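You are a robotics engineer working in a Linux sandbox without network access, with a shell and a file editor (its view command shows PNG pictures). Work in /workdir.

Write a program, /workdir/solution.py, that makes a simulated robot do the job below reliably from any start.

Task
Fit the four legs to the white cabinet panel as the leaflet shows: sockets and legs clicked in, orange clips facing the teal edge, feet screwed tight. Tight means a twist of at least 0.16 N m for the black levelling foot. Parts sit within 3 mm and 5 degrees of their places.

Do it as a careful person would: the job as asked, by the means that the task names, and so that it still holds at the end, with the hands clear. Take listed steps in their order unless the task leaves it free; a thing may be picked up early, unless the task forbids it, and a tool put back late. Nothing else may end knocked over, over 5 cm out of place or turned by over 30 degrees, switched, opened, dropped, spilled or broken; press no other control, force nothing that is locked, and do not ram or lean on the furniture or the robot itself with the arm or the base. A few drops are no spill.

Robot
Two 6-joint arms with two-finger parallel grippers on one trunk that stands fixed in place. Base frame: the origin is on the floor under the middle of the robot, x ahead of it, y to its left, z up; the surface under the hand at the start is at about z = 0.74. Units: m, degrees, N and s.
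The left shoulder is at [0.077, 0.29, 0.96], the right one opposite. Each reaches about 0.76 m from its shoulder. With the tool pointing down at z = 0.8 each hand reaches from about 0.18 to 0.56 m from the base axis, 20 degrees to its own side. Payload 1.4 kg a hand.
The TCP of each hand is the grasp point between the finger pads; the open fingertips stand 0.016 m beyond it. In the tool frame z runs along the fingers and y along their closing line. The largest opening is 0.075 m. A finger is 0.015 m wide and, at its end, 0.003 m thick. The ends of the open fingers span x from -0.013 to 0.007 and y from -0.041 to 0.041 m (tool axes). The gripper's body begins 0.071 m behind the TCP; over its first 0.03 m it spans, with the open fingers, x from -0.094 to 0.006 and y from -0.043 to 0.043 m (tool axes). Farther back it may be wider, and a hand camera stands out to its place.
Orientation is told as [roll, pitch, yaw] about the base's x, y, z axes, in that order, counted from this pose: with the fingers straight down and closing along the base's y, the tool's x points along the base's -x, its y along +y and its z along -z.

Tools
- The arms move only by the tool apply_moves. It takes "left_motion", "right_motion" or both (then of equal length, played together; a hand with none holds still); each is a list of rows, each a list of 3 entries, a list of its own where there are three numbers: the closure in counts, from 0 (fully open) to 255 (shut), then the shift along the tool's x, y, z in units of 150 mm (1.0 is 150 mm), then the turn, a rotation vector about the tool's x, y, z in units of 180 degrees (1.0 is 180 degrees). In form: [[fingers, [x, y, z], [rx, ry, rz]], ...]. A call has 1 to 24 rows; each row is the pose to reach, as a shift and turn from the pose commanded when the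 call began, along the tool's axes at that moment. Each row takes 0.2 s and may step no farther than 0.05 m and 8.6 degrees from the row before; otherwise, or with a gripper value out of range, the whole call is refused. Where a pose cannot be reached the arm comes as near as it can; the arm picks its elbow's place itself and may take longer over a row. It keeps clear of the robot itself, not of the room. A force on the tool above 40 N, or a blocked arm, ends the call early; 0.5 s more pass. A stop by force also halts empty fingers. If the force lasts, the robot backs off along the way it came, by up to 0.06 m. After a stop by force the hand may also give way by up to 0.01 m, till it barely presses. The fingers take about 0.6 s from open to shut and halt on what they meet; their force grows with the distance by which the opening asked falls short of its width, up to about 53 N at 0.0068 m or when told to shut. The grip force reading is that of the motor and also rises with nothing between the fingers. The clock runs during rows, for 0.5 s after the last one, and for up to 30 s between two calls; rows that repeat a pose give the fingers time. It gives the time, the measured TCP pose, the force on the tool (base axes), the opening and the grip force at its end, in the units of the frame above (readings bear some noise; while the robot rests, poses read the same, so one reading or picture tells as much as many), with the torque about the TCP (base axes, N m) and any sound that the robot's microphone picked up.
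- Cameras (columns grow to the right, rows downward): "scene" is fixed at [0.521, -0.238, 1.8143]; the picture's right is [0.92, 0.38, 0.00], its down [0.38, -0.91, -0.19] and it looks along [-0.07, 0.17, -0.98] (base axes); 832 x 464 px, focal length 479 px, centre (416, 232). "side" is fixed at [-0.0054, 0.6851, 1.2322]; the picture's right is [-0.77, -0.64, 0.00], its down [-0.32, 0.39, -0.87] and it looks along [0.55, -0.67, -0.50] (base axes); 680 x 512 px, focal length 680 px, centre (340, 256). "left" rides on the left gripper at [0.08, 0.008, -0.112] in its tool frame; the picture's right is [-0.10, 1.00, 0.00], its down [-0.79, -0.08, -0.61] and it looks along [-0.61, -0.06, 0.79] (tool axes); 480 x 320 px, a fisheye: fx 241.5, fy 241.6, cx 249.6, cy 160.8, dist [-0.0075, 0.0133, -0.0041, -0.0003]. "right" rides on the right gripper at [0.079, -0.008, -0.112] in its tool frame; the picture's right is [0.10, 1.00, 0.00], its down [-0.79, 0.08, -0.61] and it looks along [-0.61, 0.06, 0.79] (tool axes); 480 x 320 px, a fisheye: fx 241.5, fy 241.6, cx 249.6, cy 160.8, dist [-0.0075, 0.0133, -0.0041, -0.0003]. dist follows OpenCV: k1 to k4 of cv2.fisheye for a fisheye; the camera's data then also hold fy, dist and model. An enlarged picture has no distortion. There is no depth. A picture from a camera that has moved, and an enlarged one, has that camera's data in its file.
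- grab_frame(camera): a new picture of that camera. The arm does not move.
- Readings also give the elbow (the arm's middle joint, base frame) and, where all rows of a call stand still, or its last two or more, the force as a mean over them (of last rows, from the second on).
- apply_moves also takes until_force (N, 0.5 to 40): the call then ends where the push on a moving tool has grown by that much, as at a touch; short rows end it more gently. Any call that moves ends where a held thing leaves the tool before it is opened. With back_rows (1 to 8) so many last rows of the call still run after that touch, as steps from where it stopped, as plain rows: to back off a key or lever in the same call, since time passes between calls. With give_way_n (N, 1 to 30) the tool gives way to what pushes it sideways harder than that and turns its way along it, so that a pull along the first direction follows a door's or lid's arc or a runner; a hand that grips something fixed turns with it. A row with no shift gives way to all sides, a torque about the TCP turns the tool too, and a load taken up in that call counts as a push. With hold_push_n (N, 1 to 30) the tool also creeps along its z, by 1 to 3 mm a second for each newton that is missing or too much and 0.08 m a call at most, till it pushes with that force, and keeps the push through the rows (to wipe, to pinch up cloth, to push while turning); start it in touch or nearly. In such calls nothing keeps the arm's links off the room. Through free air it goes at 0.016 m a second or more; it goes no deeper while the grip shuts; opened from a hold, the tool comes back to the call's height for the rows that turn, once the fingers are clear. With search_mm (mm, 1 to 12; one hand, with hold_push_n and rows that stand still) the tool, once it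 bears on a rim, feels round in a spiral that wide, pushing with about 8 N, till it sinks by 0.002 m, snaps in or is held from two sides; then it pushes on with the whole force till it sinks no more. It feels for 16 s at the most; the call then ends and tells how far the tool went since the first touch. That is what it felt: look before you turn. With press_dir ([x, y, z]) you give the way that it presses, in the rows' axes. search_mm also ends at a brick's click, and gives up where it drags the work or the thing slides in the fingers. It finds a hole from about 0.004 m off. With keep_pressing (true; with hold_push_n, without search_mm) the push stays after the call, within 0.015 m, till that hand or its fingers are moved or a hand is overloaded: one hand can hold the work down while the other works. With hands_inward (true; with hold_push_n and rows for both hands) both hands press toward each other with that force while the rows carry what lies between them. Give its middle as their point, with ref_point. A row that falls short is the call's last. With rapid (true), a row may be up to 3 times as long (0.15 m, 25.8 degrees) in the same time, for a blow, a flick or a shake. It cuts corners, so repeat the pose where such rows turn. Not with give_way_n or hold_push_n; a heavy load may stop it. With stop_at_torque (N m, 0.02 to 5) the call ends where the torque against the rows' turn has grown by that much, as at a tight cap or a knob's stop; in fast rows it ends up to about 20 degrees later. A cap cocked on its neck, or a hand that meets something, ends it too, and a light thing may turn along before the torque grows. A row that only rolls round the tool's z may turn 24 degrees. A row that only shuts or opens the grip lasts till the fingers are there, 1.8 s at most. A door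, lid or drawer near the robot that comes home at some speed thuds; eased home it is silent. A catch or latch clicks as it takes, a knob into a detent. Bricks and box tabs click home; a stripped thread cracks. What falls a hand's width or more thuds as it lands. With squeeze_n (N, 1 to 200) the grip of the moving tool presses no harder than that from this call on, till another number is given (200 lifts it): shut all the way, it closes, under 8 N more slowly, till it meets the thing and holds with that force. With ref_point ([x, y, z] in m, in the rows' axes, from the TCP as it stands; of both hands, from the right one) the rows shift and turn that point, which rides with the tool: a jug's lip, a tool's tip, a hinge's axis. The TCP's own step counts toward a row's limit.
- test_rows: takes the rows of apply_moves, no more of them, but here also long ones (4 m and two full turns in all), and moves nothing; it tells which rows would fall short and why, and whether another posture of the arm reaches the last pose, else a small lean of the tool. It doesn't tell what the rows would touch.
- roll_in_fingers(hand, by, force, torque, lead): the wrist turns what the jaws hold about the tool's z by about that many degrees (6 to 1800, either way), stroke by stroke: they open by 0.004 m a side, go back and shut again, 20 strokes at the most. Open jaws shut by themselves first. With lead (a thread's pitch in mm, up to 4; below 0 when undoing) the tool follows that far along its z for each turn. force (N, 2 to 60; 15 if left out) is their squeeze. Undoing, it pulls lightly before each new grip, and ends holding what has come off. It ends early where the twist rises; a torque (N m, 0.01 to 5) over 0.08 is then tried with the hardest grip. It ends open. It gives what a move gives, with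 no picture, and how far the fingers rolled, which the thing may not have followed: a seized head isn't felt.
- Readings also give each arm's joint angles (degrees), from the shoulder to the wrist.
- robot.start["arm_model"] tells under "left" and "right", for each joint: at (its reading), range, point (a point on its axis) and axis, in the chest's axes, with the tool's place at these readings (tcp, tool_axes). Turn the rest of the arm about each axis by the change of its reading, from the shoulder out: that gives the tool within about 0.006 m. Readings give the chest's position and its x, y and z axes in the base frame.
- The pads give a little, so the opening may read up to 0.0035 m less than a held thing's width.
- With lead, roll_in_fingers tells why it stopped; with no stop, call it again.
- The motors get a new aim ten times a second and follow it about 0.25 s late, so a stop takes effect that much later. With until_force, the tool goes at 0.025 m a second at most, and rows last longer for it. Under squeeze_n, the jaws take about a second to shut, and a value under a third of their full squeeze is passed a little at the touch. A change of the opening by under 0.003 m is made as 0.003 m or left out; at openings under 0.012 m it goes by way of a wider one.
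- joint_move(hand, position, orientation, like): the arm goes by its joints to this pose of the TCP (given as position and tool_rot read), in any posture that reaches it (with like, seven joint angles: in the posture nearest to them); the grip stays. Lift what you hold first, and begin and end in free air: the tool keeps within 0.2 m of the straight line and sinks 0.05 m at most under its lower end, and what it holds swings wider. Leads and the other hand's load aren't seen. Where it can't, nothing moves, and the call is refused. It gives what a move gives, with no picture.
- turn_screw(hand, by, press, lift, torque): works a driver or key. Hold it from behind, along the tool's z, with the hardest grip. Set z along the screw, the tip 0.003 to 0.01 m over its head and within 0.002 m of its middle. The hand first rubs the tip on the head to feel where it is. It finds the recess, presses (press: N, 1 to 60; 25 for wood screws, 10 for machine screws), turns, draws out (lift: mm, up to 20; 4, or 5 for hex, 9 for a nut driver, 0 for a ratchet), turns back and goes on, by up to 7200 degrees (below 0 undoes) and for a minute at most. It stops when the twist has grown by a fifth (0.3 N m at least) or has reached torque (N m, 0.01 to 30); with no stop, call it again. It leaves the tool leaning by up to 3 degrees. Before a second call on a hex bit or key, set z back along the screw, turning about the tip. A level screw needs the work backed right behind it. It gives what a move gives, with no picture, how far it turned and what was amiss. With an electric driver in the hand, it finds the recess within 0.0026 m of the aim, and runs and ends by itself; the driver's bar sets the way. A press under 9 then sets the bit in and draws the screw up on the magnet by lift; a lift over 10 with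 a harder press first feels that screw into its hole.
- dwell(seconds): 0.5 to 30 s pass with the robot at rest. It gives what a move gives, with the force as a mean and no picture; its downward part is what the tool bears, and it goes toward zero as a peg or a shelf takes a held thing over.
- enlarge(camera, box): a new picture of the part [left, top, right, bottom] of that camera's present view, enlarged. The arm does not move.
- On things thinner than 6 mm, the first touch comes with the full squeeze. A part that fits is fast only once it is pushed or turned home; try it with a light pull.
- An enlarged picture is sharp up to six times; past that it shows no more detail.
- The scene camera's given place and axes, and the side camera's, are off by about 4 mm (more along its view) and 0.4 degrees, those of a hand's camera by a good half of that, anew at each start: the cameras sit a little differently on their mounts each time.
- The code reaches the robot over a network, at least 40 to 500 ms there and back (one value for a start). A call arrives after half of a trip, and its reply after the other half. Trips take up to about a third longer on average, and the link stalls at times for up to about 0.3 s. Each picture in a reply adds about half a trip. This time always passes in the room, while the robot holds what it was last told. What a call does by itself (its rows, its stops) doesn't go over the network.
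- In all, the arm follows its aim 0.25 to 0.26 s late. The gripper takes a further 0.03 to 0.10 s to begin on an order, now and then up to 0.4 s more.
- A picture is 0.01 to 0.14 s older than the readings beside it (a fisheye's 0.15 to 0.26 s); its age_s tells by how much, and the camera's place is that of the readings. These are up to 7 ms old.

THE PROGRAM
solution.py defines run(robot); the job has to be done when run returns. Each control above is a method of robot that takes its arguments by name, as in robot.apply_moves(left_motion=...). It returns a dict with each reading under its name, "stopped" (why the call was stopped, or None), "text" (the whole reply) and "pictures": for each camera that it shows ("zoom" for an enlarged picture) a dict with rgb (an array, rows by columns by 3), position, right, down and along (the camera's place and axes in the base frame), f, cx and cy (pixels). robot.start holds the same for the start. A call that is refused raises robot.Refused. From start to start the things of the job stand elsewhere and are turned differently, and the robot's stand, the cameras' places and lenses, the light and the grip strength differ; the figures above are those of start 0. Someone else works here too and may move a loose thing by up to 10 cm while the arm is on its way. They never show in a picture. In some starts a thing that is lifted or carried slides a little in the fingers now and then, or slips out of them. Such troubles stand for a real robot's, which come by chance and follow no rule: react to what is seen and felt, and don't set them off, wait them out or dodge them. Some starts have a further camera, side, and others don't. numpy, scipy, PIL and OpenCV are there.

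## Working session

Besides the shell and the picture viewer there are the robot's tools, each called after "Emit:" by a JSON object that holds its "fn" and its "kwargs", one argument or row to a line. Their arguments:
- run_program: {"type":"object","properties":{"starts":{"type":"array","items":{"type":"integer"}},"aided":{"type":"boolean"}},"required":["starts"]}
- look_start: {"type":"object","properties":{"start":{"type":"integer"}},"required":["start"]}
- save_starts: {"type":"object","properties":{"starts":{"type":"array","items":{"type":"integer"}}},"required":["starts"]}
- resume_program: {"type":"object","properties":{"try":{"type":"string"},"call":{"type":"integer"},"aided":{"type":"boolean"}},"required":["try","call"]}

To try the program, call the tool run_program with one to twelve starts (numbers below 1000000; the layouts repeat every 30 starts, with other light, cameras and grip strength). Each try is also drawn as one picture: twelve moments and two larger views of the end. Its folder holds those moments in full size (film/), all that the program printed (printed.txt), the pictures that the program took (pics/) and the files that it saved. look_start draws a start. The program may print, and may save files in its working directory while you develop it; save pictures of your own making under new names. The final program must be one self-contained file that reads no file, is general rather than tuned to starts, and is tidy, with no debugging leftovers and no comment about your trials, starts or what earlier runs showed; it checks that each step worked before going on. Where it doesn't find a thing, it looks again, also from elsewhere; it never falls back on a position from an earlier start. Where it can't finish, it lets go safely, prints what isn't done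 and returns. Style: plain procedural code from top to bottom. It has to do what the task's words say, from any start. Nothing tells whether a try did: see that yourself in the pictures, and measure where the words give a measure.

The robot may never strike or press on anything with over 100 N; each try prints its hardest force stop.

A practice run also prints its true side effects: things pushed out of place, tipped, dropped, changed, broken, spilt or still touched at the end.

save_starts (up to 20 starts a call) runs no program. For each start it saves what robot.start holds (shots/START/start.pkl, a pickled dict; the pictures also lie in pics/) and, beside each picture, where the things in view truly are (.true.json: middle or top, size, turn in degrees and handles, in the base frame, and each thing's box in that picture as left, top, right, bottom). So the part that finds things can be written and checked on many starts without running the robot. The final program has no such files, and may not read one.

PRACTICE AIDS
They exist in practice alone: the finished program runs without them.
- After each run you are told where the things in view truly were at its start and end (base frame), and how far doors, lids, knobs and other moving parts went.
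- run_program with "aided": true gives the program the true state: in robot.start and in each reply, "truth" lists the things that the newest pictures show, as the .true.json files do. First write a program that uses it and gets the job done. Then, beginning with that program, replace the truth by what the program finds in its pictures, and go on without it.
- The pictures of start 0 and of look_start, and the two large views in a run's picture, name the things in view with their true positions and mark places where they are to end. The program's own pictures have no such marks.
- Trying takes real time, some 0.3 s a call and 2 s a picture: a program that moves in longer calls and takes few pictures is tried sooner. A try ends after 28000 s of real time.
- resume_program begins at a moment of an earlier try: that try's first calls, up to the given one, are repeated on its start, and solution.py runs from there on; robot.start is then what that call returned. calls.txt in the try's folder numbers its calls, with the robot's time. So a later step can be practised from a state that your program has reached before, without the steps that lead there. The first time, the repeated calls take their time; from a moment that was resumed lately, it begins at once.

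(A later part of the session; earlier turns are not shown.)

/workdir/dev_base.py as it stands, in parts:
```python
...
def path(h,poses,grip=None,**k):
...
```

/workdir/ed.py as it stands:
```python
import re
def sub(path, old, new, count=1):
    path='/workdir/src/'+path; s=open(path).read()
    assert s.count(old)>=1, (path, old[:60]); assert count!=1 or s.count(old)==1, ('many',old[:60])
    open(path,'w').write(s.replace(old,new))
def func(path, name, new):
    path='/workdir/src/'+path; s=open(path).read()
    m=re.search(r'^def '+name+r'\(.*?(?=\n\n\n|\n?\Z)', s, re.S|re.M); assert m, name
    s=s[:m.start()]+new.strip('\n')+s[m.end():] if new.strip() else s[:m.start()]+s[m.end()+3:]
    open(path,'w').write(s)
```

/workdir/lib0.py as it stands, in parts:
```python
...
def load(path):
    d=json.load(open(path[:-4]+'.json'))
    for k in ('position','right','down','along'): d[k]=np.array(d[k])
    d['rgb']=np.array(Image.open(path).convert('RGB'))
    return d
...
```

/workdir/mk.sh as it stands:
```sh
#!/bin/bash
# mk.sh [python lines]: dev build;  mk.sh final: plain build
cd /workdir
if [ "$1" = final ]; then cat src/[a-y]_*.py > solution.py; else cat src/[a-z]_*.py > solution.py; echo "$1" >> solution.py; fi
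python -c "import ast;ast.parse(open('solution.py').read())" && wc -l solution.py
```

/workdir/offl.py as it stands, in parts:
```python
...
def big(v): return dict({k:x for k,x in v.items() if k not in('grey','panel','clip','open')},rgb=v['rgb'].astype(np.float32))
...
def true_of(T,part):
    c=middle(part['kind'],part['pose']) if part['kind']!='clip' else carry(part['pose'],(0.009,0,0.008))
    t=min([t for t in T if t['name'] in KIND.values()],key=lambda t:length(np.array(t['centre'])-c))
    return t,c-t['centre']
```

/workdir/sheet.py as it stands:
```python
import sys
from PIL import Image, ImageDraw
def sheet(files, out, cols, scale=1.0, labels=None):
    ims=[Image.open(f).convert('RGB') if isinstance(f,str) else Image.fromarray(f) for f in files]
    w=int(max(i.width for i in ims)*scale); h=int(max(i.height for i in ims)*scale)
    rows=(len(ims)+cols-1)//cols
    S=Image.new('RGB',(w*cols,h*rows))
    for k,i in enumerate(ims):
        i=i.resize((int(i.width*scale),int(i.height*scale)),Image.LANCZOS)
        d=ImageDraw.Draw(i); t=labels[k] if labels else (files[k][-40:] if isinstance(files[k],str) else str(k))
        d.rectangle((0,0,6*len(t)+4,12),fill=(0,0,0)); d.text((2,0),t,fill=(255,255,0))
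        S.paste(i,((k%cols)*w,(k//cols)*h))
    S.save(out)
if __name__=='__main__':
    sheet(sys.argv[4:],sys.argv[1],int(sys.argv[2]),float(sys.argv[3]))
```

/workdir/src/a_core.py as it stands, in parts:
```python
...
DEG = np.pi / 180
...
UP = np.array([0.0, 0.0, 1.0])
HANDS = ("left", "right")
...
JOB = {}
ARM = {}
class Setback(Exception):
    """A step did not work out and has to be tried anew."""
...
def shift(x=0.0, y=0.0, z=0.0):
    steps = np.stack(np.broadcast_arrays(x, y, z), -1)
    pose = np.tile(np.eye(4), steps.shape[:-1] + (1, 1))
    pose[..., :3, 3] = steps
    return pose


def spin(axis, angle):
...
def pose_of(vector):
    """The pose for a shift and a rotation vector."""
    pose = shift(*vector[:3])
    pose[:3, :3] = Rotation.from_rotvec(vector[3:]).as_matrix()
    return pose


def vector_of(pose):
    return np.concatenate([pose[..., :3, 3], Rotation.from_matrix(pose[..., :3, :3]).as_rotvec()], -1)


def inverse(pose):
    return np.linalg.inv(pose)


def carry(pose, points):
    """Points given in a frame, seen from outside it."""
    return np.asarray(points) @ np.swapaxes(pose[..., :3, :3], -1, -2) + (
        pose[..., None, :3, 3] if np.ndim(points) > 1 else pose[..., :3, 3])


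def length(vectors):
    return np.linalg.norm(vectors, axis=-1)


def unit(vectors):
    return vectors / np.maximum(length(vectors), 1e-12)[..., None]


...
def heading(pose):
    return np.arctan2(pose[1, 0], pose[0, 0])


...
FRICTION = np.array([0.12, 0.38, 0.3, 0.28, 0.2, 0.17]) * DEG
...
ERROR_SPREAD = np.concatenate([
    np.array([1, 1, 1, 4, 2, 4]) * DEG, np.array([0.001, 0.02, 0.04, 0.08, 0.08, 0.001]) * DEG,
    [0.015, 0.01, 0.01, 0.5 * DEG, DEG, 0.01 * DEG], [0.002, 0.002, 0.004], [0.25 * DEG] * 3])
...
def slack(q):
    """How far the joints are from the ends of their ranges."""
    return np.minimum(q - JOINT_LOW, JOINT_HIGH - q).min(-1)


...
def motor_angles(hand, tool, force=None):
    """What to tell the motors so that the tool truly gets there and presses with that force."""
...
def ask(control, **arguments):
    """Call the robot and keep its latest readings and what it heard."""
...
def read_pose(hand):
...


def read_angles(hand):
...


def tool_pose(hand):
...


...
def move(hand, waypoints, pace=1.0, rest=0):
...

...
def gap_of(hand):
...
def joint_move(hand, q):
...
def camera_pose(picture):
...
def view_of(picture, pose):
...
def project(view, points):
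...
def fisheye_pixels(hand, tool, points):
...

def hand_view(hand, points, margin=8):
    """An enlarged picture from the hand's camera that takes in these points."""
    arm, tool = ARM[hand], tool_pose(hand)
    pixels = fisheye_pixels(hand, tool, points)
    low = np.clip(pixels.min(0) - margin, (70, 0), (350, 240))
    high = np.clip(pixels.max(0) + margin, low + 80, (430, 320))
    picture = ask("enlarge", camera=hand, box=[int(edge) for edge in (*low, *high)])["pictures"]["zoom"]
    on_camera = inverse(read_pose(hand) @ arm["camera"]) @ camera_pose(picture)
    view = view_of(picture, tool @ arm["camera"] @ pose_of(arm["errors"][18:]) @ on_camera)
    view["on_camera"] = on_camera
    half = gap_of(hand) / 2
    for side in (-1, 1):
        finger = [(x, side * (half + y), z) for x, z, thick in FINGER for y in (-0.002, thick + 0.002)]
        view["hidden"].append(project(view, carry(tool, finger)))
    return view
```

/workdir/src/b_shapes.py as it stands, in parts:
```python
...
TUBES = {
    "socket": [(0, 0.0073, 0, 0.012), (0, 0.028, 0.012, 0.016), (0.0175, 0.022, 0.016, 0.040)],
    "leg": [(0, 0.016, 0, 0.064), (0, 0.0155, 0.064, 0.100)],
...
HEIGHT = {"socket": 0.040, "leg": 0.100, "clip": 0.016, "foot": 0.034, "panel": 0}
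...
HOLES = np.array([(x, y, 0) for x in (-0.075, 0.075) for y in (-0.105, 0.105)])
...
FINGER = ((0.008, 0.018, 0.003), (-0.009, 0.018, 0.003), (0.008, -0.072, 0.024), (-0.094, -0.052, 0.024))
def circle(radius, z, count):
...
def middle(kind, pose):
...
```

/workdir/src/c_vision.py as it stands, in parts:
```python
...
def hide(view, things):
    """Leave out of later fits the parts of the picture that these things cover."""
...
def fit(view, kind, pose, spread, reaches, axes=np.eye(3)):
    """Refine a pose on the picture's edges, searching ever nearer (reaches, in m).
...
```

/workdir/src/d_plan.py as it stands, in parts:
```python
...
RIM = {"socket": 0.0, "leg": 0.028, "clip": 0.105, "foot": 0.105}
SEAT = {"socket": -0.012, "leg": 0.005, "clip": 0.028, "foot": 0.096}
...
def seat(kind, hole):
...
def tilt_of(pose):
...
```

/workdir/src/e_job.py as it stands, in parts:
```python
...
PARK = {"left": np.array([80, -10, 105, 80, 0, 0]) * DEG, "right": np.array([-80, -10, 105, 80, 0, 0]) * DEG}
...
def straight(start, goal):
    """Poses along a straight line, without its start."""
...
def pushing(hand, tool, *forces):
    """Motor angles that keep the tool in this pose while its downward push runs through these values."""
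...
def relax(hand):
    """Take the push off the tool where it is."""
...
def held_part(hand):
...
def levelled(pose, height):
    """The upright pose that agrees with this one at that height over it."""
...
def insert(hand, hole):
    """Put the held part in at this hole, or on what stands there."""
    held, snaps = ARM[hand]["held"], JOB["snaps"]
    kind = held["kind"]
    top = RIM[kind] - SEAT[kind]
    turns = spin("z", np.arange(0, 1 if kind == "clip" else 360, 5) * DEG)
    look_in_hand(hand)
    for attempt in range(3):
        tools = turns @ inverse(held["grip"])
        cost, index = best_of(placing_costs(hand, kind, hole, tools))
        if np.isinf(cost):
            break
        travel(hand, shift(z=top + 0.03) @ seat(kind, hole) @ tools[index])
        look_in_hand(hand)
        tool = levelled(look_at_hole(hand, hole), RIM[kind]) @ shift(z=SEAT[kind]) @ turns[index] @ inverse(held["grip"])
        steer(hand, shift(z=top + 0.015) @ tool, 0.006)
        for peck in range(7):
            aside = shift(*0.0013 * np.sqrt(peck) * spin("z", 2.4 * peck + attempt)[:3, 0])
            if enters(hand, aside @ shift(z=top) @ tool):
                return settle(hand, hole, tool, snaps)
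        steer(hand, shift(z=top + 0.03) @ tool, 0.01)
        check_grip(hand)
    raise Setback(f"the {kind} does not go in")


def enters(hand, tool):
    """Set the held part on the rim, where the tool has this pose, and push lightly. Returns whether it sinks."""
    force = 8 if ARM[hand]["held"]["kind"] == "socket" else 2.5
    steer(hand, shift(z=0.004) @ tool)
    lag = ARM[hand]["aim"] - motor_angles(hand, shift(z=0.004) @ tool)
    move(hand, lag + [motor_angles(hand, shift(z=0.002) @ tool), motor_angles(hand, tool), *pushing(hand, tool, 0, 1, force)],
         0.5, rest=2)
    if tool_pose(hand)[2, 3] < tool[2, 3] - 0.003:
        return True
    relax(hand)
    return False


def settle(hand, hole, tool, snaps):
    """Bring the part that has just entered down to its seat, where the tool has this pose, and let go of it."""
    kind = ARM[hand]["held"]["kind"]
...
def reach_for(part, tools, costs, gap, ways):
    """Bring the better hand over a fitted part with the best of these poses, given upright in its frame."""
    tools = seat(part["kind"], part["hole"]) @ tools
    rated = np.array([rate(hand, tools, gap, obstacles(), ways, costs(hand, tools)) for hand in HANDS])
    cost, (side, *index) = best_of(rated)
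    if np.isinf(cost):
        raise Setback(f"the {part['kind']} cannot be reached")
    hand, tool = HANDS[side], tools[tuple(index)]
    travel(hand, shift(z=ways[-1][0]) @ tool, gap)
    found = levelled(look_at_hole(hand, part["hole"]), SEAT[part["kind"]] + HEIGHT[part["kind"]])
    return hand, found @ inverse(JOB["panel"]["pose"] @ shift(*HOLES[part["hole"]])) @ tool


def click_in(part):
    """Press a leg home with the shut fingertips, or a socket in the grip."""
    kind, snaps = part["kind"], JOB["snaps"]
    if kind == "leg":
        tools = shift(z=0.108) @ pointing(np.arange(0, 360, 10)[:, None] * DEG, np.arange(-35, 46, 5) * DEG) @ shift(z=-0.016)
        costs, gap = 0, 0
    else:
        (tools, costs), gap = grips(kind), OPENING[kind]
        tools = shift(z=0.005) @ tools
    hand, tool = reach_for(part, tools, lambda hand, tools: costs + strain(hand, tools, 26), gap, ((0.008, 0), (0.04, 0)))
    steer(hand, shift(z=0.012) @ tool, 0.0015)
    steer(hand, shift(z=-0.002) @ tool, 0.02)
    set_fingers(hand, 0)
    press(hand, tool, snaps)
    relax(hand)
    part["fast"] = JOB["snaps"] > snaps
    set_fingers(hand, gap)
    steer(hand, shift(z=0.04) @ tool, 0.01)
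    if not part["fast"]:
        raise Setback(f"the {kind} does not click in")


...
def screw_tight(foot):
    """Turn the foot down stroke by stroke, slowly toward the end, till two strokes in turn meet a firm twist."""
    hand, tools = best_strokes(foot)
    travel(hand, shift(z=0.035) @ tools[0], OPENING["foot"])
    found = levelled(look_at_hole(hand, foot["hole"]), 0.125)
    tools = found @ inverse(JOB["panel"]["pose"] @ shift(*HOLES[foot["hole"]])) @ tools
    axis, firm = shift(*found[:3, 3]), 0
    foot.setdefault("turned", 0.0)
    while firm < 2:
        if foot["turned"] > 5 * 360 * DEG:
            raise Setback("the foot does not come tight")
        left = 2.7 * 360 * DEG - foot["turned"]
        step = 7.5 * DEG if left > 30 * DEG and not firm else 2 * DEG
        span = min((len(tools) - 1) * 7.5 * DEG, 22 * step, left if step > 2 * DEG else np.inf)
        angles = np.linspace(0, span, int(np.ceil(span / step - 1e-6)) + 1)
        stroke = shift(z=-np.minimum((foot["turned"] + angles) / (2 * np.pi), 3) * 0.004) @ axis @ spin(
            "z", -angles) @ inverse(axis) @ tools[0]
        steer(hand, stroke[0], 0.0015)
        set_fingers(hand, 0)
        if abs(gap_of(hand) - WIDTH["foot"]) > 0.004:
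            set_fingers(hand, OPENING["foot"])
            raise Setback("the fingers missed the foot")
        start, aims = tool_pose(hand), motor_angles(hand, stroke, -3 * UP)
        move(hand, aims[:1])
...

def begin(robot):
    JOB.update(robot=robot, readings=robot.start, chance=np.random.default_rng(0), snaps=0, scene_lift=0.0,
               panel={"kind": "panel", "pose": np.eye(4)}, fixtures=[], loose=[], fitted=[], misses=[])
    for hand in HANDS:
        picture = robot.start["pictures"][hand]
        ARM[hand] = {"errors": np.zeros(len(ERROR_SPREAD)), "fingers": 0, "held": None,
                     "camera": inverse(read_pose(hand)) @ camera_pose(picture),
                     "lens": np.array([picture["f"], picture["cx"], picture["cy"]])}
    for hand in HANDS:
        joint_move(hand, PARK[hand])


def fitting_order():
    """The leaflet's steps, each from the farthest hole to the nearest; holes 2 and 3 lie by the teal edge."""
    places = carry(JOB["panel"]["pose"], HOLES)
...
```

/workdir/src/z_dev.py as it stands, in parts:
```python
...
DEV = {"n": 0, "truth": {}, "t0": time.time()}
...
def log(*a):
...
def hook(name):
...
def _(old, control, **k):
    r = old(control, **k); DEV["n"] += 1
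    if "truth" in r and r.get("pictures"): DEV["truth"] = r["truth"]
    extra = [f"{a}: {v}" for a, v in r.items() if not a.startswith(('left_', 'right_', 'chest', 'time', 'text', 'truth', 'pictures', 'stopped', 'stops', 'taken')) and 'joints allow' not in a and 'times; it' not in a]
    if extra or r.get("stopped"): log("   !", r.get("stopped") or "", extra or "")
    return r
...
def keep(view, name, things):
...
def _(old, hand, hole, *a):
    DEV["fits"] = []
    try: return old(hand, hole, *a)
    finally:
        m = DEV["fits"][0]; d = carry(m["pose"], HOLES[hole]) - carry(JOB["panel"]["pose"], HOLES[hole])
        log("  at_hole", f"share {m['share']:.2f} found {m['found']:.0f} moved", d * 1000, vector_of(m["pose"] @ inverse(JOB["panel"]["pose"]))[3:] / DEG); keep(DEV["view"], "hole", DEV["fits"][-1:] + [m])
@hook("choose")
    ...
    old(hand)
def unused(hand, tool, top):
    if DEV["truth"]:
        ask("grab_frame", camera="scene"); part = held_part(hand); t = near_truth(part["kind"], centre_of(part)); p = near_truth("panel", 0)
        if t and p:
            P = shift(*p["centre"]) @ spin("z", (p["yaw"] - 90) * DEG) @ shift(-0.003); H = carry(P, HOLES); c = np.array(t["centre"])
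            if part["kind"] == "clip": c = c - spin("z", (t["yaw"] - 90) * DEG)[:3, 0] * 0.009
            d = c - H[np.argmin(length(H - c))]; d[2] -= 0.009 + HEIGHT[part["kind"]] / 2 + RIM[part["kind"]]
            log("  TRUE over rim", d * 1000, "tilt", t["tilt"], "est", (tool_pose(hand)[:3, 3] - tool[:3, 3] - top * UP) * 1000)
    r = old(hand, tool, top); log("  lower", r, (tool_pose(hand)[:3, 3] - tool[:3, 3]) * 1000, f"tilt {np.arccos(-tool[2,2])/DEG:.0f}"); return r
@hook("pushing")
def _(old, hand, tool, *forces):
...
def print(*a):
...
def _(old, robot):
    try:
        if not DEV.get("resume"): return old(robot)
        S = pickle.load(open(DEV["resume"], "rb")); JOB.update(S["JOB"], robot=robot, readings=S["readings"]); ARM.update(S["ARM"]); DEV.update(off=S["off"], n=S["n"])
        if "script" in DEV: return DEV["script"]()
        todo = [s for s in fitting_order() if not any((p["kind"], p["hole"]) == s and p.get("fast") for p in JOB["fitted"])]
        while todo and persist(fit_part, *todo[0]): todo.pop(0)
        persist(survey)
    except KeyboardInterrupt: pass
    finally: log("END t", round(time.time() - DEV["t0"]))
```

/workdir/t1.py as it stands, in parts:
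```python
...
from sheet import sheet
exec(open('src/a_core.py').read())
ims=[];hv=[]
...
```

View /workdir/v/s.png

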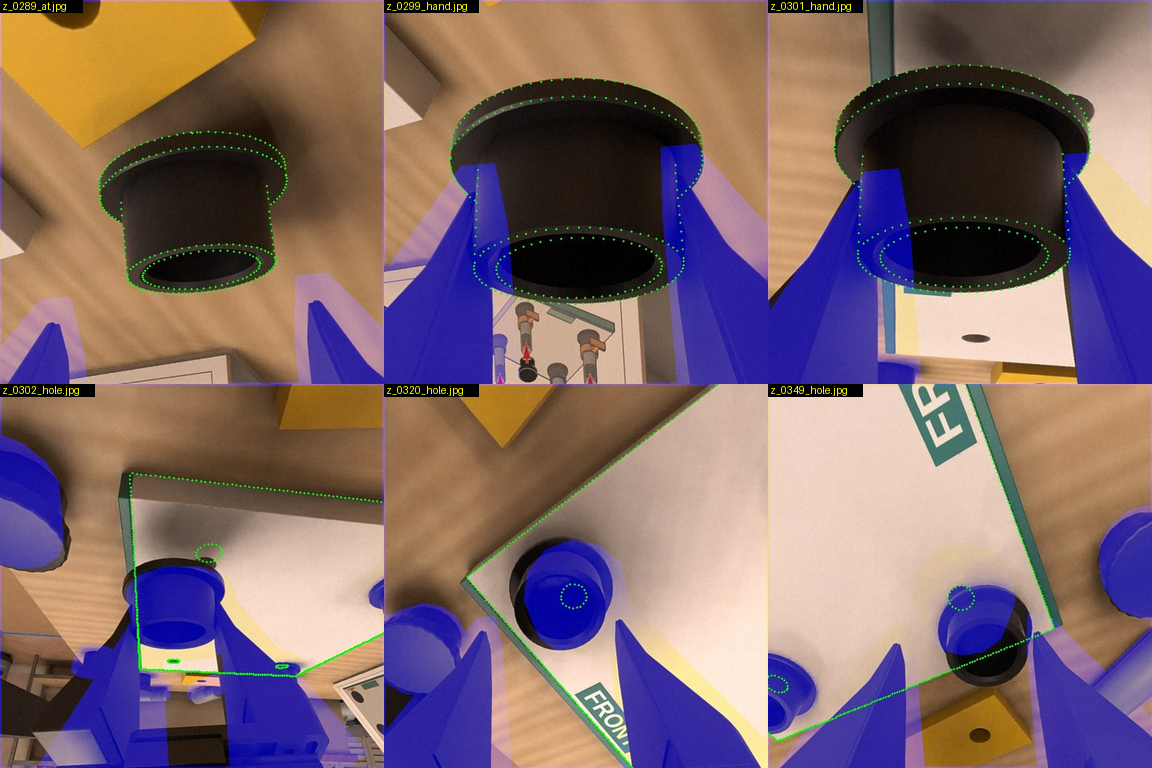

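```bash
cd /workdir; python - <<'E'
exec(open('/workdir/offl.py').read())
np.set_printoptions(precision=1)
out=[]
for f in sorted(glob.glob('runs/025_start0/z_*.pkl')):
    v,things,T,S=pickle.load(open(f,'rb')); out.append(f"{f[18:22]}{v['on_camera'][:3,3]*1000}")
print(' '.join(out))
E
sed -n 294,304p runs/025_start0/calls.txt; ls runs/025_start0/pics | tail -3; cat runs/025_start0/pics/*248*.json | head -c 900
```

```text
0059[ 0.   0.1 -0.3] 0066[ 0.2 -0.  -0.1] 0068[ 0.3 -0.1  0.1] 0069[ 0.3 -0.1  0. ] 0110[ 0.1 -0.  -0.1] 0111[ 0.2  0.  -0. ] 0154[-0.   0.1  0. ] 0155[-0.   0.1  0. ] 0199[ 0.2 -0.  -0.1] 0216[-0.2  0.1 -0.2] 0226[-0.1 -0.1 -0.3] 0229[ 0.3 -0.1  0.1] 0230[ 0.3 -0.1  0.1] 0255[ 0.8 -0.  -0.1] 0265[ 0.8 -0.1  0.1] 0267[ 1.2 -0.7 -0.3] 0268[ 1.2 -0.7 -0.4] 0289[ 0.6 -0.  -0.6] 0299[-0.1  0.2  0.1] 0301[-3.3 -2.7 -0.9] 0302[-6.5 -5.9 -1.9] 0320[-0.1  0.2 -0. ] 0349[-0.1  0.4  0.3] 0377[ 0.5  0.1 -0.1] 0394[ 0.  -0.2 -0. ] 0421[0.4 0.  0. ] 0448[0.4 0.5 0.7]
294 436.6 s apply_moves
295 438.2 s apply_moves
296 439.5 s apply_moves
297 440.6 s apply_moves
298 442.1 s apply_moves
299 442.2 s enlarge
300 446.1 s apply_moves
301 446.2 s enlarge
302 446.6 s enlarge
303 447.9 s apply_moves
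304 449.2 s apply_moves
520_zoom.png
521_zoom.json
521_zoom.png
{"position": [0.521, -0.238, 1.8143], "right": [0.9238, 0.3828, 0.0], "down": [0.3761, -0.9075, -0.187], "along": [-0.0716, 0.1728, -0.9824], "f": 1073.4, "cx": 421.6, "cy": -51.6, "age_s": 0.031}
```

```bash
cd /workdir; cat > t9.py <<'E'
exec(open('/workdir/offl.py').read())
np.set_printoptions(precision=1)
def load(f):
    v,things,T,S=pickle.load(open(f,'rb')); JOB.update(S['JOB'],readings=S['readings']); ARM.update(S['ARM']); v=dict(big(v),open=v['open'].astype(np.float32)); return v,things,T,S
if __name__=='__main__':
  for f,hole,H in (('025_start0/z_0069',0,(530,75)),('025_start0/z_0111',0,(530,75)),('025_start0/z_0230',0,(530,75)),('025_start0/z_0268',1,(530,-135)),('020_start0/z_0145',2,(380,75)),('020_start0/z_0246',3,(380,-135))):
    v,things,T,S=load(f'runs/{f}_hole.pkl'); hand=[h for h in HANDS if ARM[h]['held']][0]
    part=held_part(hand); hide(v,[]); r=fit(v,'socket',part['pose'],(0.01,0.01,0.01,0.2,0.2,0.2),(0.003,0.002,0.001,0.001))
    t,_=true_of(T,part); true=np.array(t['centre'])*1000-(*H,758); c=middle('socket',r['pose']); ray=unit(c-v['pose'][:3,3])
    hide(v,[part]+JOB['loose']+JOB['fitted']); p=fit(v,'panel',things[-1]['pose'],(0.02,0.02,0.02,0.1,0.1,0.1),(0.003,0.002,0.001,0.001))
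    h0=carry(things[-1]['pose'],HOLES[hole]); h1=carry(p['pose'],HOLES[hole])
    print(f,'ray',ray,'same pic vs hand pic',(c-middle('socket',part['pose']))*1000,'rel err',(c-h0)*1000-true,'free panel',(h1-h0)*1000, vector_of(p['pose']@inverse(JOB['panel']['pose']))[3:]/DEG)
E
python t9.py
```

```text
025_start0/z_0069 ray [ 0.8 -0.1 -0.6] same pic vs hand pic [ 0.3  0.1 -0.3] rel err [ 1.7  0.4 -0.3] free panel [-0. -0.  0.] [ 0.2  0.  -0.1]
025_start0/z_0111 ray [ 0.7 -0.4 -0.6] same pic vs hand pic [ 0.3 -0.1 -0.1] rel err [ 1.8 -0.4 -0.4] free panel [0. 0. 0.] [0.1 0.2 0.2]
025_start0/z_0230 ray [ 0.8  0.1 -0.6] same pic vs hand pic [ 0.4  0.2 -0.2] rel err [ 1.5  0.2 -0.7] free panel [ 0.  0. -0.] [ 0.  -0.   0.2]
025_start0/z_0268 ray [ 0.4 -0.4 -0.8] same pic vs hand pic [ 0.3 -0.2 -0.3] rel err [ 1.  -0.5 -1.3] free panel [-0.  0.  0.] [-0.1 -0.   0.3]
020_start0/z_0145 ray [ 0.9  0.3 -0.3] same pic vs hand pic [ 0.5  0.2 -0.1] rel err [2.2 1.3 0.3] free panel [-0.2 -0.1  0.1] [-0.4 -0.  -0. ]
020_start0/z_0246 ray [ 0.9 -0.3 -0.4] same pic vs hand pic [ 1.  -0.2 -0.4] rel err [ 3.  -0.7 -0.8] free panel [-0.  0.  0.] [-0.1 -0.3  0. ]
```

```bash
cd /workdir; python - <<'E'
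import sys; sys.path.insert(0,'/workdir')
from ed import *
sub('b_shapes.py','(0, 0.028, 0.012, 0.016), (0.0175, 0.022, 0.016, 0.040)','(0, 0.0275, 0.012, 0.016), (0.0175, 0.0217, 0.016, 0.040)')
sub('z_dev.py','''S = pickle.load(open(DEV["resume"], "rb")); ''','''S = pickle.load(open(DEV["resume"], "rb")); S = S[-1] if isinstance(S, tuple) else S; ''')
E
python t9.py; ./mk.sh '
def script():
    hand="left"; look_in_hand(hand); held=ARM[hand]["held"]; seatp=levelled(look_at_hole(hand,0),0)
    p=held_part(hand)["pose"]; rim=shift(*seatp[:3,3])@spin("z",heading(p))@inverse(held["grip"])
    def rel(): return (tool_pose(hand)[:3,3]-rim[:3,3])*1000
    def wind(tool,f=8):
        lag=ARM[hand]["aim"]-motor_angles(hand,tool); move(hand,lag+pushing(hand,tool,0,f),0.6,rest=2)
    for method in "ACB":
        for d in ((0,0),(2,0),(-2,0),(0,2),(0,-2),(3.5,0),(-3.5,0),(0,3.5)):
            if method=="B" and d not in ((0,0),(-2,0),(0,3.5)): continue
            n=DEV["n"]; tool=shift(d[0]/1000,d[1]/1000)@rim
            steer(hand,shift(z=0.006)@tool,0.003)
            for k in range(4):
                steer(hand,shift(z=-0.001)@tool,0.02); e=tool_pose(hand)[:3,3]-tool[:3,3]
                if length(e[:2])<0.001 and e[2]<0.001: break
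            r0=rel(); r1=""
            if method=="C":
                a=np.arange(22)*60*DEG; r=np.interp(np.arange(22),(0,16,21),(0.0015,0.005,0))
                lag=ARM[hand]["aim"]-motor_angles(hand,tool)
                move(hand,lag+motor_angles(hand,shift(r*np.cos(a),r*np.sin(a))@tool,-0.4*UP),rest=1); r1=rel()
                tool=shift(*(tool_pose(hand)[:3,3]-tool[:3,3]))@tool
            if method=="B":
                r=ask("apply_moves",left_motion=[[255,[0,0,0],[0,0,0]]]*5,hold_push_n=8,search_mm=5,press_dir=(-tool_pose(hand)[2,:3]).tolist()); r2=rel(); log(apart(tool_pose(hand),rim)[1]/DEG); joint_move(hand,read_angles(hand))
            else:
                wind(tool); r2=rel()
            log(method,d,"calls",DEV["n"]-n,"touch",r0,"wiggle",r1,"push",r2)
            relax(hand); steer(hand,shift(z=0.01)@rim,0.01)
DEV.update(resume="/workdir/runs/025_start0/z_0069_hole.pkl",script=script)'
```

```text
025_start0/z_0069 ray [ 0.8 -0.1 -0.6] same pic vs hand pic [-1.2  0.2  0.7] rel err [0.2 0.5 0.7] free panel [-0. -0.  0.] [ 0.2  0.  -0.1]
025_start0/z_0111 ray [ 0.7 -0.4 -0.6] same pic vs hand pic [-1.1  0.8  1. ] rel err [0.5 0.5 0.7] free panel [0. 0. 0.] [0.1 0.2 0.2]
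025_start0/z_0230 ray [ 0.8  0.1 -0.6] same pic vs hand pic [-1.7 -0.2  1.3] rel err [-0.6 -0.2  0.8] free panel [ 0.  -0.   0.1] [0.1 0.  0.2]
025_start0/z_0268 ray [ 0.4 -0.4 -0.8] same pic vs hand pic [-0.6  0.6  1.2] rel err [0.1 0.2 0.3] free panel [-0.  0.  0.] [-0.1 -0.   0.3]
020_start0/z_0145 ray [ 0.9  0.3 -0.3] same pic vs hand pic [-2.  -0.5  0.7] rel err [-0.4  0.6  1. ] free panel [-0.2 -0.1  0.1] [-0.4 -0.  -0. ]
020_start0/z_0246 ray [ 0.9 -0.3 -0.4] same pic vs hand pic [-0.5  0.5  0.2] rel err [ 1.5  0.  -0.3] free panel [-0.  0.  0.] [-0.1 -0.3  0. ]
1802 solution.py
```

Emit:
{"fn": "resume_program", "kwargs": {
  "try": "runs/025_start0",
  "call": 69
}}

```text
start 0: the program crashed; ended at 123 s after 11 calls; force stops 0; side effects: leg socket is still touched; picture: runs/026_start0/film.png
truly, at the start (base frame, m): white cabinet panel middle [0.452, -0.03, 0.749], turned -90.0 degrees; orange plinth clip middle [0.747, 0.214, 0.748], turned -70.0 degrees; orange plinth clip middle [0.66, -0.362, 0.748], turned -156.0 degrees; black leg socket middle [0.421, 0.191, 0.764], turned -82.0 degrees; grey cabinet leg middle [0.302, 0.321, 0.756], turned 141.0 degrees; black levelling foot middle [0.542, 0.313, 0.757], turned -110.0 degrees; black leg socket middle [0.44, -0.247, 0.764], turned -90.0 degrees; grey cabinet leg middle [0.34, -0.398, 0.756], turned -73.0 degrees; black levelling foot middle [0.268, -0.184, 0.757], turned 81.0 degrees; black leg socket middle [0.573, 0.201, 0.76], turned -158.0 degrees; grey cabinet leg middle [0.304, 0.194, 0.756], turned -56.0 degrees; black levelling foot middle [0.274, 0.101, 0.757], turned 166.0 degrees; black leg socket middle [0.584, -0.243, 0.76], turned -147.0 degrees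; grey cabinet leg middle [0.473, -0.359, 0.756], turned -105.0 degrees; black levelling foot middle [0.327, -0.294, 0.757], turned -22.0 degrees; socket rack middle [0.485, -0.247, 0.748], turned -90.0 degrees
truly, at the end (base frame, m): white cabinet panel middle [0.445, -0.027, 0.749], turned -88.0 degrees; orange plinth clip middle [0.747, 0.214, 0.748], turned -70.0 degrees; orange plinth clip middle [0.66, -0.362, 0.748], turned -156.0 degrees; black leg socket middle [0.541, 0.07, 0.801], turned -52.0 degrees; grey cabinet leg middle [0.302, 0.321, 0.756], turned 141.0 degrees; black levelling foot middle [0.542, 0.313, 0.757], turned -110.0 degrees; black leg socket middle [0.44, -0.247, 0.764], turned -90.0 degrees; grey cabinet leg middle [0.34, -0.398, 0.756], turned -73.0 degrees; black levelling foot middle [0.268, -0.184, 0.757], turned 81.0 degrees; black leg socket middle [0.573, 0.201, 0.76], turned -158.0 degrees; grey cabinet leg middle [0.304, 0.194, 0.756], turned -56.0 degrees; black levelling foot middle [0.274, 0.101, 0.757], turned 166.0 degrees; black leg socket middle [0.584, -0.243, 0.76], turned -147.0 degrees; grey cabinet leg middle [0.473, -0.359, 0.756], turned -105.0 degrees; black levelling foot middle [0.327, -0.294, 0.757], turned -22.0 degrees; socket rack middle [0.465, 0.197, 0.748], turned -82.0 degrees
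Traceback (most recent call last):
  File "solution.py", line 1633, in <lambda>
    globals()[name] = lambda *a, **k: f(old, *a, **k)
                                      ~^^^^^^^^^^^^^^
  File "solution.py", line 1769, in _
    if "script" in DEV: return DEV["script"]()
                               ~~~~~~~~~~~~~^^
  File "solution.py", line 1801, in script
    relax(hand); steer(hand,shift(z=0.01)@rim,0.01)
                 ~~~~~^^^^^^^^^^^^^^^^^^^^^^^^^^^^^
  File "solution.py", line 1633, in <lambda>
    globals()[name] = lambda *a, **k: f(old, *a, **k)
                                      ~^^^^^^^^^^^^^^
  File "solution.py", line 1714, in _
    n = DEV["n"]; old(hand, tool, *a)
                  ~~~^^^^^^^^^^^^^^^^
  File "solution.py", line 1147, in steer
    raise Setback(f"the {hand} hand is held up")
<run_path>.Setback: the left hand is held up
```

```bash
cd /workdir; cut -c1-250 runs/026_start0/log.txt
```

```text
70   in_hand share 1.00 found 72 moved [ 1.7  0.1 -2.6] [-0.   2.2  0. ] 
71   at_hole share 1.00 found 75 moved [ 1.1 -3.3  0.2] [ 0.2 -0.  -0.1]
74    push 8 [-0.3 -0.1 -0.7]
75 A (0, 0) calls 4 touch [-0.3 -0.1 -0.7] wiggle  push [-1.6  0.8 -6. ]
80 END t 28
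```

```bash
cd /workdir; python - <<'E'
import sys; sys.path.insert(0,'/workdir')
from ed import *
func('a_core.py','hand_view','''
def hand_view(hand, points, margin=8):
    """An enlarged picture from the hand's camera that takes in these points, taken with the arm at rest."""
    arm = ARM[hand]
    for _ in range(4):
        tool = tool_pose(hand)
        pixels = fisheye_pixels(hand, tool, points)
        low = np.clip(pixels.min(0) - margin, (70, 0), (350, 240))
        high = np.clip(pixels.max(0) + margin, low + 80, (430, 320))
        picture = ask("enlarge", camera=hand, box=[int(edge) for edge in (*low, *high)])["pictures"]["zoom"]
        on_camera = inverse(read_pose(hand) @ arm["camera"]) @ camera_pose(picture)
        if length(on_camera[:3, 3]) < 0.0012:
            break
        ask("dwell", seconds=1.0)
    view = view_of(picture, tool @ arm["camera"] @ pose_of(arm["errors"][18:]) @ on_camera)
    view["on_camera"] = on_camera
    for side in (-1, 1):
        finger = [(x, side * (gap_of(hand) / 2 + y), z) for x, z, thick in FINGER for y in (-0.002, thick + 0.002)]
        view["hidden"].append(project(view, carry(tool, finger)))
    return view
''')
func('e_job.py','begin','''
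def begin(robot):
    """Park both arms, and note where the cameras sit on the hands."""
    JOB.update(robot=robot, readings=robot.start, chance=np.random.default_rng(0), snaps=0, scene_lift=0.0,
               panel={"kind": "panel", "pose": np.eye(4)}, fixtures=[], loose=[], fitted=[], misses=[])
    for hand in HANDS:
        ARM[hand] = {"errors": np.zeros(len(ERROR_SPREAD)), "fingers": 0, "held": None}
        joint_move(hand, PARK[hand])
    ask("dwell", seconds=2.0)
    for hand in HANDS:
        picture = ask("grab_frame", camera=hand)["pictures"][hand]
        ARM[hand]["camera"] = inverse(read_pose(hand)) @ camera_pose(picture)
        ARM[hand]["lens"] = np.array([picture["f"], picture["cx"], picture["cy"]])
''')
func('e_job.py','steer','''
def nudge(hand, tool):
    """Go straight to a pose near by, aiming past it by the joints' friction. Returns how far off the tool ends."""
    q, wanted = read_angles(hand), motor_angles(hand, straight(tool_pose(hand), tool))
    if slack(wanted).min() < -2 * DEG:
        raise Setback(f"the {hand} arm does not reach there")
    lag = np.clip(ARM[hand]["aim"] - q, -1.2 * DEG, 1.2 * DEG)
    move(hand, wanted + np.clip(lag + 3 * (wanted - q), np.minimum(lag, -FRICTION), np.maximum(lag, FRICTION)), rest=1)
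    return tool_pose(hand)[:3, 3] - tool[:3, 3]


def steer(hand, tool, tolerance=0.01):
    """Go straight to a pose near by, and correct till the tool is that near."""
    for _ in range(4):
        miss = length(nudge(hand, tool))
        if miss < tolerance:
            return
    if miss > tolerance + 0.006:
        raise Setback(f"the {hand} hand is held up")
''')
func('e_job.py','enters','''
def enters(hand, tool):
    """Set the held part on the rim, where the tool has this pose, and push lightly. Returns whether it sinks."""
    steer(hand, shift(z=0.005) @ tool, 0.003)
    for _ in range(4):
        miss = nudge(hand, shift(z=-0.001) @ tool)
        if length(miss[:2]) < 0.001 and miss[2] < 0.001 or miss[2] < -0.003:
            break
    lag = ARM[hand]["aim"] - motor_angles(hand, tool)
    move(hand, lag + pushing(hand, tool, 0, 8 if ARM[hand]["held"]["kind"] == "socket" else 2.5), 0.6, rest=2)
    if tool_pose(hand)[2, 3] < tool[2, 3] - 0.0035:
        return True
    relax(hand)
    return False
''')
func('e_job.py','look_at_hole','''
def stack_at(hole):
    return [part for part in JOB["fitted"] if part["hole"] == hole]


def look_at_hole(hand, hole):
    """How far the hole, or the top of what stands in it, is off as this arm sees it from here: a shift and turn."""
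    panel, stack = JOB["panel"]["pose"], [part for part in stack_at(hole) if part["kind"] != "clip"]
    view = hand_view(hand, carry(panel, np.vstack([HOLES[hole] + circle(0.09, 0, 8), HOLES[hole] + 0.13 * UP * bool(stack)])))
    things = JOB["loose"] + JOB["fitted"] + ([held_part(hand)] if ARM[hand]["held"] else [])
    hide(view, things)
    seen = fit(view, "panel", panel, (0.005, 0.005, 0.003, 0.015, 0.015, 0.03), (0.01, 0.007, 0.005, 0.003, 0.002, 0.001))
    if seen["share"] < 0.75:
        raise Setback("the panel is not where it was")
    change = seen["pose"] @ inverse(panel)
    point = carry(panel, HOLES[hole])
    found = carry(change, point)
    if stack:
        kind, pose = stack[-1]["kind"], stack[-1]["pose"]
        hide(view, [thing for thing in things if thing is not stack[-1] and (kind != "foot" or thing.get("hole") != hole)])
        spread = (0.001, 0.001, 0.001, 0.02, 0.02, 0.01) if stack[-1]["fast"] else (0.002, 0.002, 0.006, 0.05, 0.05, 0.01)
        seen = fit(view, kind, change @ pose, spread, (0.006, 0.004, 0.003, 0.002, 0.001, 0.001))
        if seen["share"] < 0.5 or length((carry(inverse(change @ pose), middle(kind, seen["pose"])))[:2]) > 0.005:
            raise Setback(f"the {kind} does not stand in its place")
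        point, found = carry(pose, HEIGHT[kind] * UP), carry(seen["pose"], HEIGHT[kind] * UP)
    return shift(*found) @ spin("z", heading(change)) @ shift(*-point)
''')
func('e_job.py','levelled','')
sub('e_job.py','''tool = levelled(look_at_hole(hand, hole), RIM[kind]) @ shift(z=SEAT[kind]) @ turns[index] @ inverse(held["grip"])
        steer(hand, shift(z=top + 0.015) @ tool, 0.006)
''','''tool = look_at_hole(hand, hole) @ seat(kind, hole) @ turns[index] @ inverse(held["grip"])
''')
sub('e_job.py','''    found = levelled(look_at_hole(hand, part["hole"]), SEAT[part["kind"]] + HEIGHT[part["kind"]])
    return hand, found @ inverse(JOB["panel"]["pose"] @ shift(*HOLES[part["hole"]])) @ tool
''','''    return hand, look_at_hole(hand, part["hole"]) @ tool
''')
sub('e_job.py','''shift(z=0.108) @ pointing''','''shift(z=HEIGHT["leg"]) @ pointing''')
sub('e_job.py','''        tools = shift(z=0.005) @ tools
''','')
sub('e_job.py','''((0.008, 0), (0.04, 0)))
    steer(hand, shift(z=0.012) @ tool, 0.0015)
    steer(hand, shift(z=-0.002) @ tool, 0.02)
''','''((0.008, 0), (0.05, 0)))
    steer(hand, shift(z=0.012) @ tool, 0.002)
    nudge(hand, shift(z=-0.002) @ tool)
''')
sub('e_job.py','''    found = levelled(look_at_hole(hand, foot["hole"]), 0.125)
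    tools = found @ inverse(JOB["panel"]["pose"] @ shift(*HOLES[foot["hole"]])) @ tools
    axis, firm = shift(*found[:3, 3]), 0
''','''    change = look_at_hole(hand, foot["hole"])
    tools, axis, firm = change @ tools, change @ foot["pose"], 0
    first = foot.get("turned", 0.0)
''')
sub('e_job.py','''np.minimum((foot["turned"] + angles) / (2 * np.pi), 3) * 0.004''','''(np.minimum(foot["turned"] + angles, 6 * np.pi) - min(first, 6 * np.pi)) / (2 * np.pi) * 0.004''')
sub('z_dev.py','''vector_of(m["pose"] @ inverse(JOB["panel"]["pose"]))[3:] / DEG); keep(DEV["view"], "hole", DEV["fits"][-1:] + [m])''','''vector_of(m["pose"] @ inverse(JOB["panel"]["pose"]))[3:] / DEG,
            *[f"| {p['kind']} {p['share']:.2f} {p['found']:.0f} top {(carry(inverse(m['pose']), carry(p['pose'], HEIGHT[p['kind']] * UP)) - HOLES[hole] - (SEAT[p['kind']] + HEIGHT[p['kind']]) * UP) * 1000} tilt {tilt_of(inverse(m['pose']) @ p['pose']):.1f}" for p in DEV["fits"][1:]])
        keep(DEV["view"], "hole", DEV["fits"][1:] + [m])''')
sub('z_dev.py','''    if "truth" in r and''','''    if control == "dwell": log("   dwell")
    if "truth" in r and''')
func('z_dev.py','unused','') if False else None
import re
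p='/workdir/src/z_dev.py'; s=open(p).read(); a=s.index('def unused'); b=s.index('@hook("pushing")'); open(p,'w').write(s[:a]+s[b:])
E
./mk.sh 'DEV.update(stop=420)'
```

```text
1791 solution.py
```

Emit:
{"fn": "run_program", "kwargs": {
  "starts": [0,3,4],
  "aided": true
}}

```text
start 0: the program ran to its end; ended at 661 s after 464 calls; force stops 0; side effects: none; picture: runs/027_start0/film.png
truly, at the start (base frame, m): white cabinet panel middle [0.452, -0.03, 0.749], turned -90.0 degrees; orange plinth clip middle [0.747, 0.214, 0.748], turned -70.0 degrees; orange plinth clip middle [0.66, -0.362, 0.748], turned -156.0 degrees; black leg socket middle [0.421, 0.191, 0.764], turned -82.0 degrees; grey cabinet leg middle [0.302, 0.321, 0.756], turned 141.0 degrees; black levelling foot middle [0.542, 0.313, 0.757], turned -110.0 degrees; black leg socket middle [0.44, -0.247, 0.764], turned -90.0 degrees; grey cabinet leg middle [0.34, -0.398, 0.756], turned -73.0 degrees; black levelling foot middle [0.268, -0.184, 0.757], turned 81.0 degrees; black leg socket middle [0.573, 0.201, 0.76], turned -158.0 degrees; grey cabinet leg middle [0.304, 0.194, 0.756], turned -56.0 degrees; black levelling foot middle [0.274, 0.101, 0.757], turned 166.0 degrees; black leg socket middle [0.584, -0.243, 0.76], turned -147.0 degrees; grey cabinet leg middle [0.473, -0.359, 0.756], turned -105.0 degrees; black levelling foot middle [0.327, -0.294, 0.757], turned -22.0 degrees; socket rack middle [0.485, -0.247, 0.748], turned -90.0 degrees
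truly, at the end (base frame, m): white cabinet panel middle [0.452, -0.03, 0.749], turned -90.0 degrees; orange plinth clip middle [0.747, 0.214, 0.748], turned -70.0 degrees; orange plinth clip middle [0.66, -0.362, 0.748], turned -156.0 degrees; black leg socket middle [0.53, 0.075, 0.766], turned -51.0 degrees; grey cabinet leg middle [0.398, -0.018, 0.774], turned -45.0 degrees; black levelling foot middle [0.542, 0.313, 0.757], turned -110.0 degrees; black leg socket middle [0.529, -0.135, 0.766], turned -81.0 degrees; grey cabinet leg middle [0.38, 0.075, 0.813], turned -151.0 degrees; black levelling foot middle [0.268, -0.184, 0.757], turned 81.0 degrees; black leg socket middle [0.38, -0.135, 0.767], turned 89.0 degrees; grey cabinet leg middle [0.53, 0.075, 0.813], turned 119.0 degrees; black levelling foot middle [0.274, 0.101, 0.757], turned 166.0 degrees; black leg socket middle [0.38, 0.075, 0.766], turned -158.0 degrees; grey cabinet leg middle [0.529, -0.135, 0.813], turned -155.0 degrees; black levelling foot middle [0.327, -0.294, 0.757], turned -22.0 degrees; socket rack middle [0.466, 0.197, 0.748], turned -82.0 degrees
259 Setback: the panel is not where it was.

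start 3: the program ran to its end; ended at 579 s after 420 calls; force stops 0; side effects: none; picture: runs/027_start3/film.png
truly, at the start (base frame, m): white cabinet panel middle [0.478, 0.021, 0.749], turned -92.0 degrees; orange plinth clip middle [0.498, 0.36, 0.748], turned -117.0 degrees; orange plinth clip middle [0.568, -0.302, 0.748], turned 129.0 degrees; black leg socket middle [0.392, 0.293, 0.76], turned 152.0 degrees; grey cabinet leg middle [0.296, 0.339, 0.756], turned -22.0 degrees; black levelling foot middle [0.301, 0.244, 0.757], turned 13.0 degrees; black leg socket middle [0.385, -0.201, 0.76], turned -108.0 degrees; grey cabinet leg middle [0.261, -0.029, 0.756], turned 40.0 degrees; black levelling foot middle [0.473, -0.344, 0.757], turned 12.0 degrees; black leg socket middle [0.671, 0.33, 0.76], turned 6.0 degrees; grey cabinet leg middle [0.384, 0.377, 0.756], turned -78.0 degrees; black levelling foot middle [0.29, 0.121, 0.757], turned -22.0 degrees; black leg socket middle [0.684, -0.311, 0.76], turned -2.0 degrees; grey cabinet leg middle [0.452, -0.265, 0.756], turned -116.0 degrees; black levelling foot middle [0.332, -0.284, 0.757], turned -171.0 degrees; socket rack middle [0.485, 0.237, 0.748], turned -90.0 degrees
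truly, at the end (base frame, m): white cabinet panel middle [0.478, 0.02, 0.749], turned -92.0 degrees; orange plinth clip middle [0.498, 0.36, 0.748], turned -117.0 degrees; orange plinth clip middle [0.568, -0.302, 0.748], turned 129.0 degrees; black leg socket middle [0.56, 0.122, 0.766], turned -65.0 degrees; grey cabinet leg middle [0.552, -0.088, 0.813], turned -89.0 degrees; black levelling foot middle [0.301, 0.244, 0.757], turned 13.0 degrees; black leg socket middle [0.41, 0.128, 0.767], turned -110.0 degrees; grey cabinet leg middle [0.261, -0.029, 0.756], turned 40.0 degrees; black levelling foot middle [0.473, -0.344, 0.757], turned 12.0 degrees; black leg socket middle [0.402, -0.082, 0.767], turned 20.0 degrees; grey cabinet leg middle [0.458, 0.176, 0.774], turned 176.0 degrees; black levelling foot middle [0.29, 0.121, 0.757], turned -22.0 degrees; black leg socket middle [0.552, -0.088, 0.766], turned -50.0 degrees; grey cabinet leg middle [0.452, -0.265, 0.756], turned -116.0 degrees; black levelling foot middle [0.332, -0.284, 0.757], turned -171.0 degrees; shelf pin box middle [0.324, -0.618, 0.903], turned -86.0 degrees
224 Setback: no socket can be reached.
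241 Setback: the socket is not where it was.
370 Setback: the leg does not stand in its place.
383 Setback: the leg does not stand in its place.
396 Setback: the leg does not stand in its place.
409 Setback: the leg does not stand in its place.

start 4: the program ran to its end; ended at 658 s after 455 calls; force stops 0; side effects: leg tube is still touched; picture: runs/027_start4/film.png
truly, at the start (base frame, m): white cabinet panel middle [0.491, 0.014, 0.749], turned -86.0 degrees; orange plinth clip middle [0.639, 0.359, 0.748], turned -4.0 degrees; orange plinth clip middle [0.593, -0.327, 0.748], turned -122.0 degrees; black leg socket middle [0.372, 0.219, 0.76], turned 88.0 degrees; grey cabinet leg middle [0.526, 0.304, 0.756], turned 80.0 degrees; black levelling foot middle [0.343, 0.321, 0.757], turned -106.0 degrees; black leg socket middle [0.461, -0.2, 0.764], turned -87.0 degrees; grey cabinet leg middle [0.34, -0.228, 0.756], turned 106.0 degrees; black levelling foot middle [0.302, -0.326, 0.757], turned -78.0 degrees; black leg socket middle [0.53, 0.235, 0.764], turned -87.0 degrees; grey cabinet leg middle [0.292, 0.049, 0.756], turned 40.0 degrees; black levelling foot middle [0.442, 0.383, 0.757], turned -144.0 degrees; black leg socket middle [0.647, -0.227, 0.76], turned -162.0 degrees; grey cabinet leg middle [0.473, -0.297, 0.756], turned 46.0 degrees; black levelling foot middle [0.293, -0.137, 0.757], turned 69.0 degrees; socket rack middle [0.506, -0.197, 0.748], turned -87.0 degrees
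truly, at the end (base frame, m): white cabinet panel middle [0.491, 0.013, 0.749], turned -86.0 degrees; orange plinth clip middle [0.639, 0.359, 0.748], turned -4.0 degrees; orange plinth clip middle [0.593, -0.327, 0.748], turned -122.0 degrees; black leg socket middle [0.427, -0.097, 0.766], turned 14.0 degrees; grey cabinet leg middle [0.526, 0.304, 0.756], turned 80.0 degrees; black levelling foot middle [0.343, 0.321, 0.757], turned -106.0 degrees; black leg socket middle [0.576, -0.086, 0.766], turned -117.0 degrees; grey cabinet leg middle [0.581, -0.083, 0.829], turned -144.0 degrees; black levelling foot middle [0.302, -0.326, 0.757], turned -78.0 degrees; black leg socket middle [0.561, 0.124, 0.767], turned 118.0 degrees; grey cabinet leg middle [0.292, 0.049, 0.756], turned 40.0 degrees; black levelling foot middle [0.442, 0.383, 0.757], turned -144.0 degrees; black leg socket middle [0.412, 0.113, 0.767], turned 172.0 degrees; grey cabinet leg middle [0.473, -0.297, 0.756], turned 46.0 degrees; black levelling foot middle [0.293, -0.137, 0.757], turned 69.0 degrees; socket rack middle [0.506, -0.197, 0.748], turned -87.0 degrees
445 Setback: the right hand is held up.
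447 Setback: there is no place to put the leg down.
449 Setback: there is no place to put the leg down.
451 Setback: there is no place to put the leg down.
453 Setback: there is no place to put the leg down.
455 Setback: there is no place to put the leg down.
```

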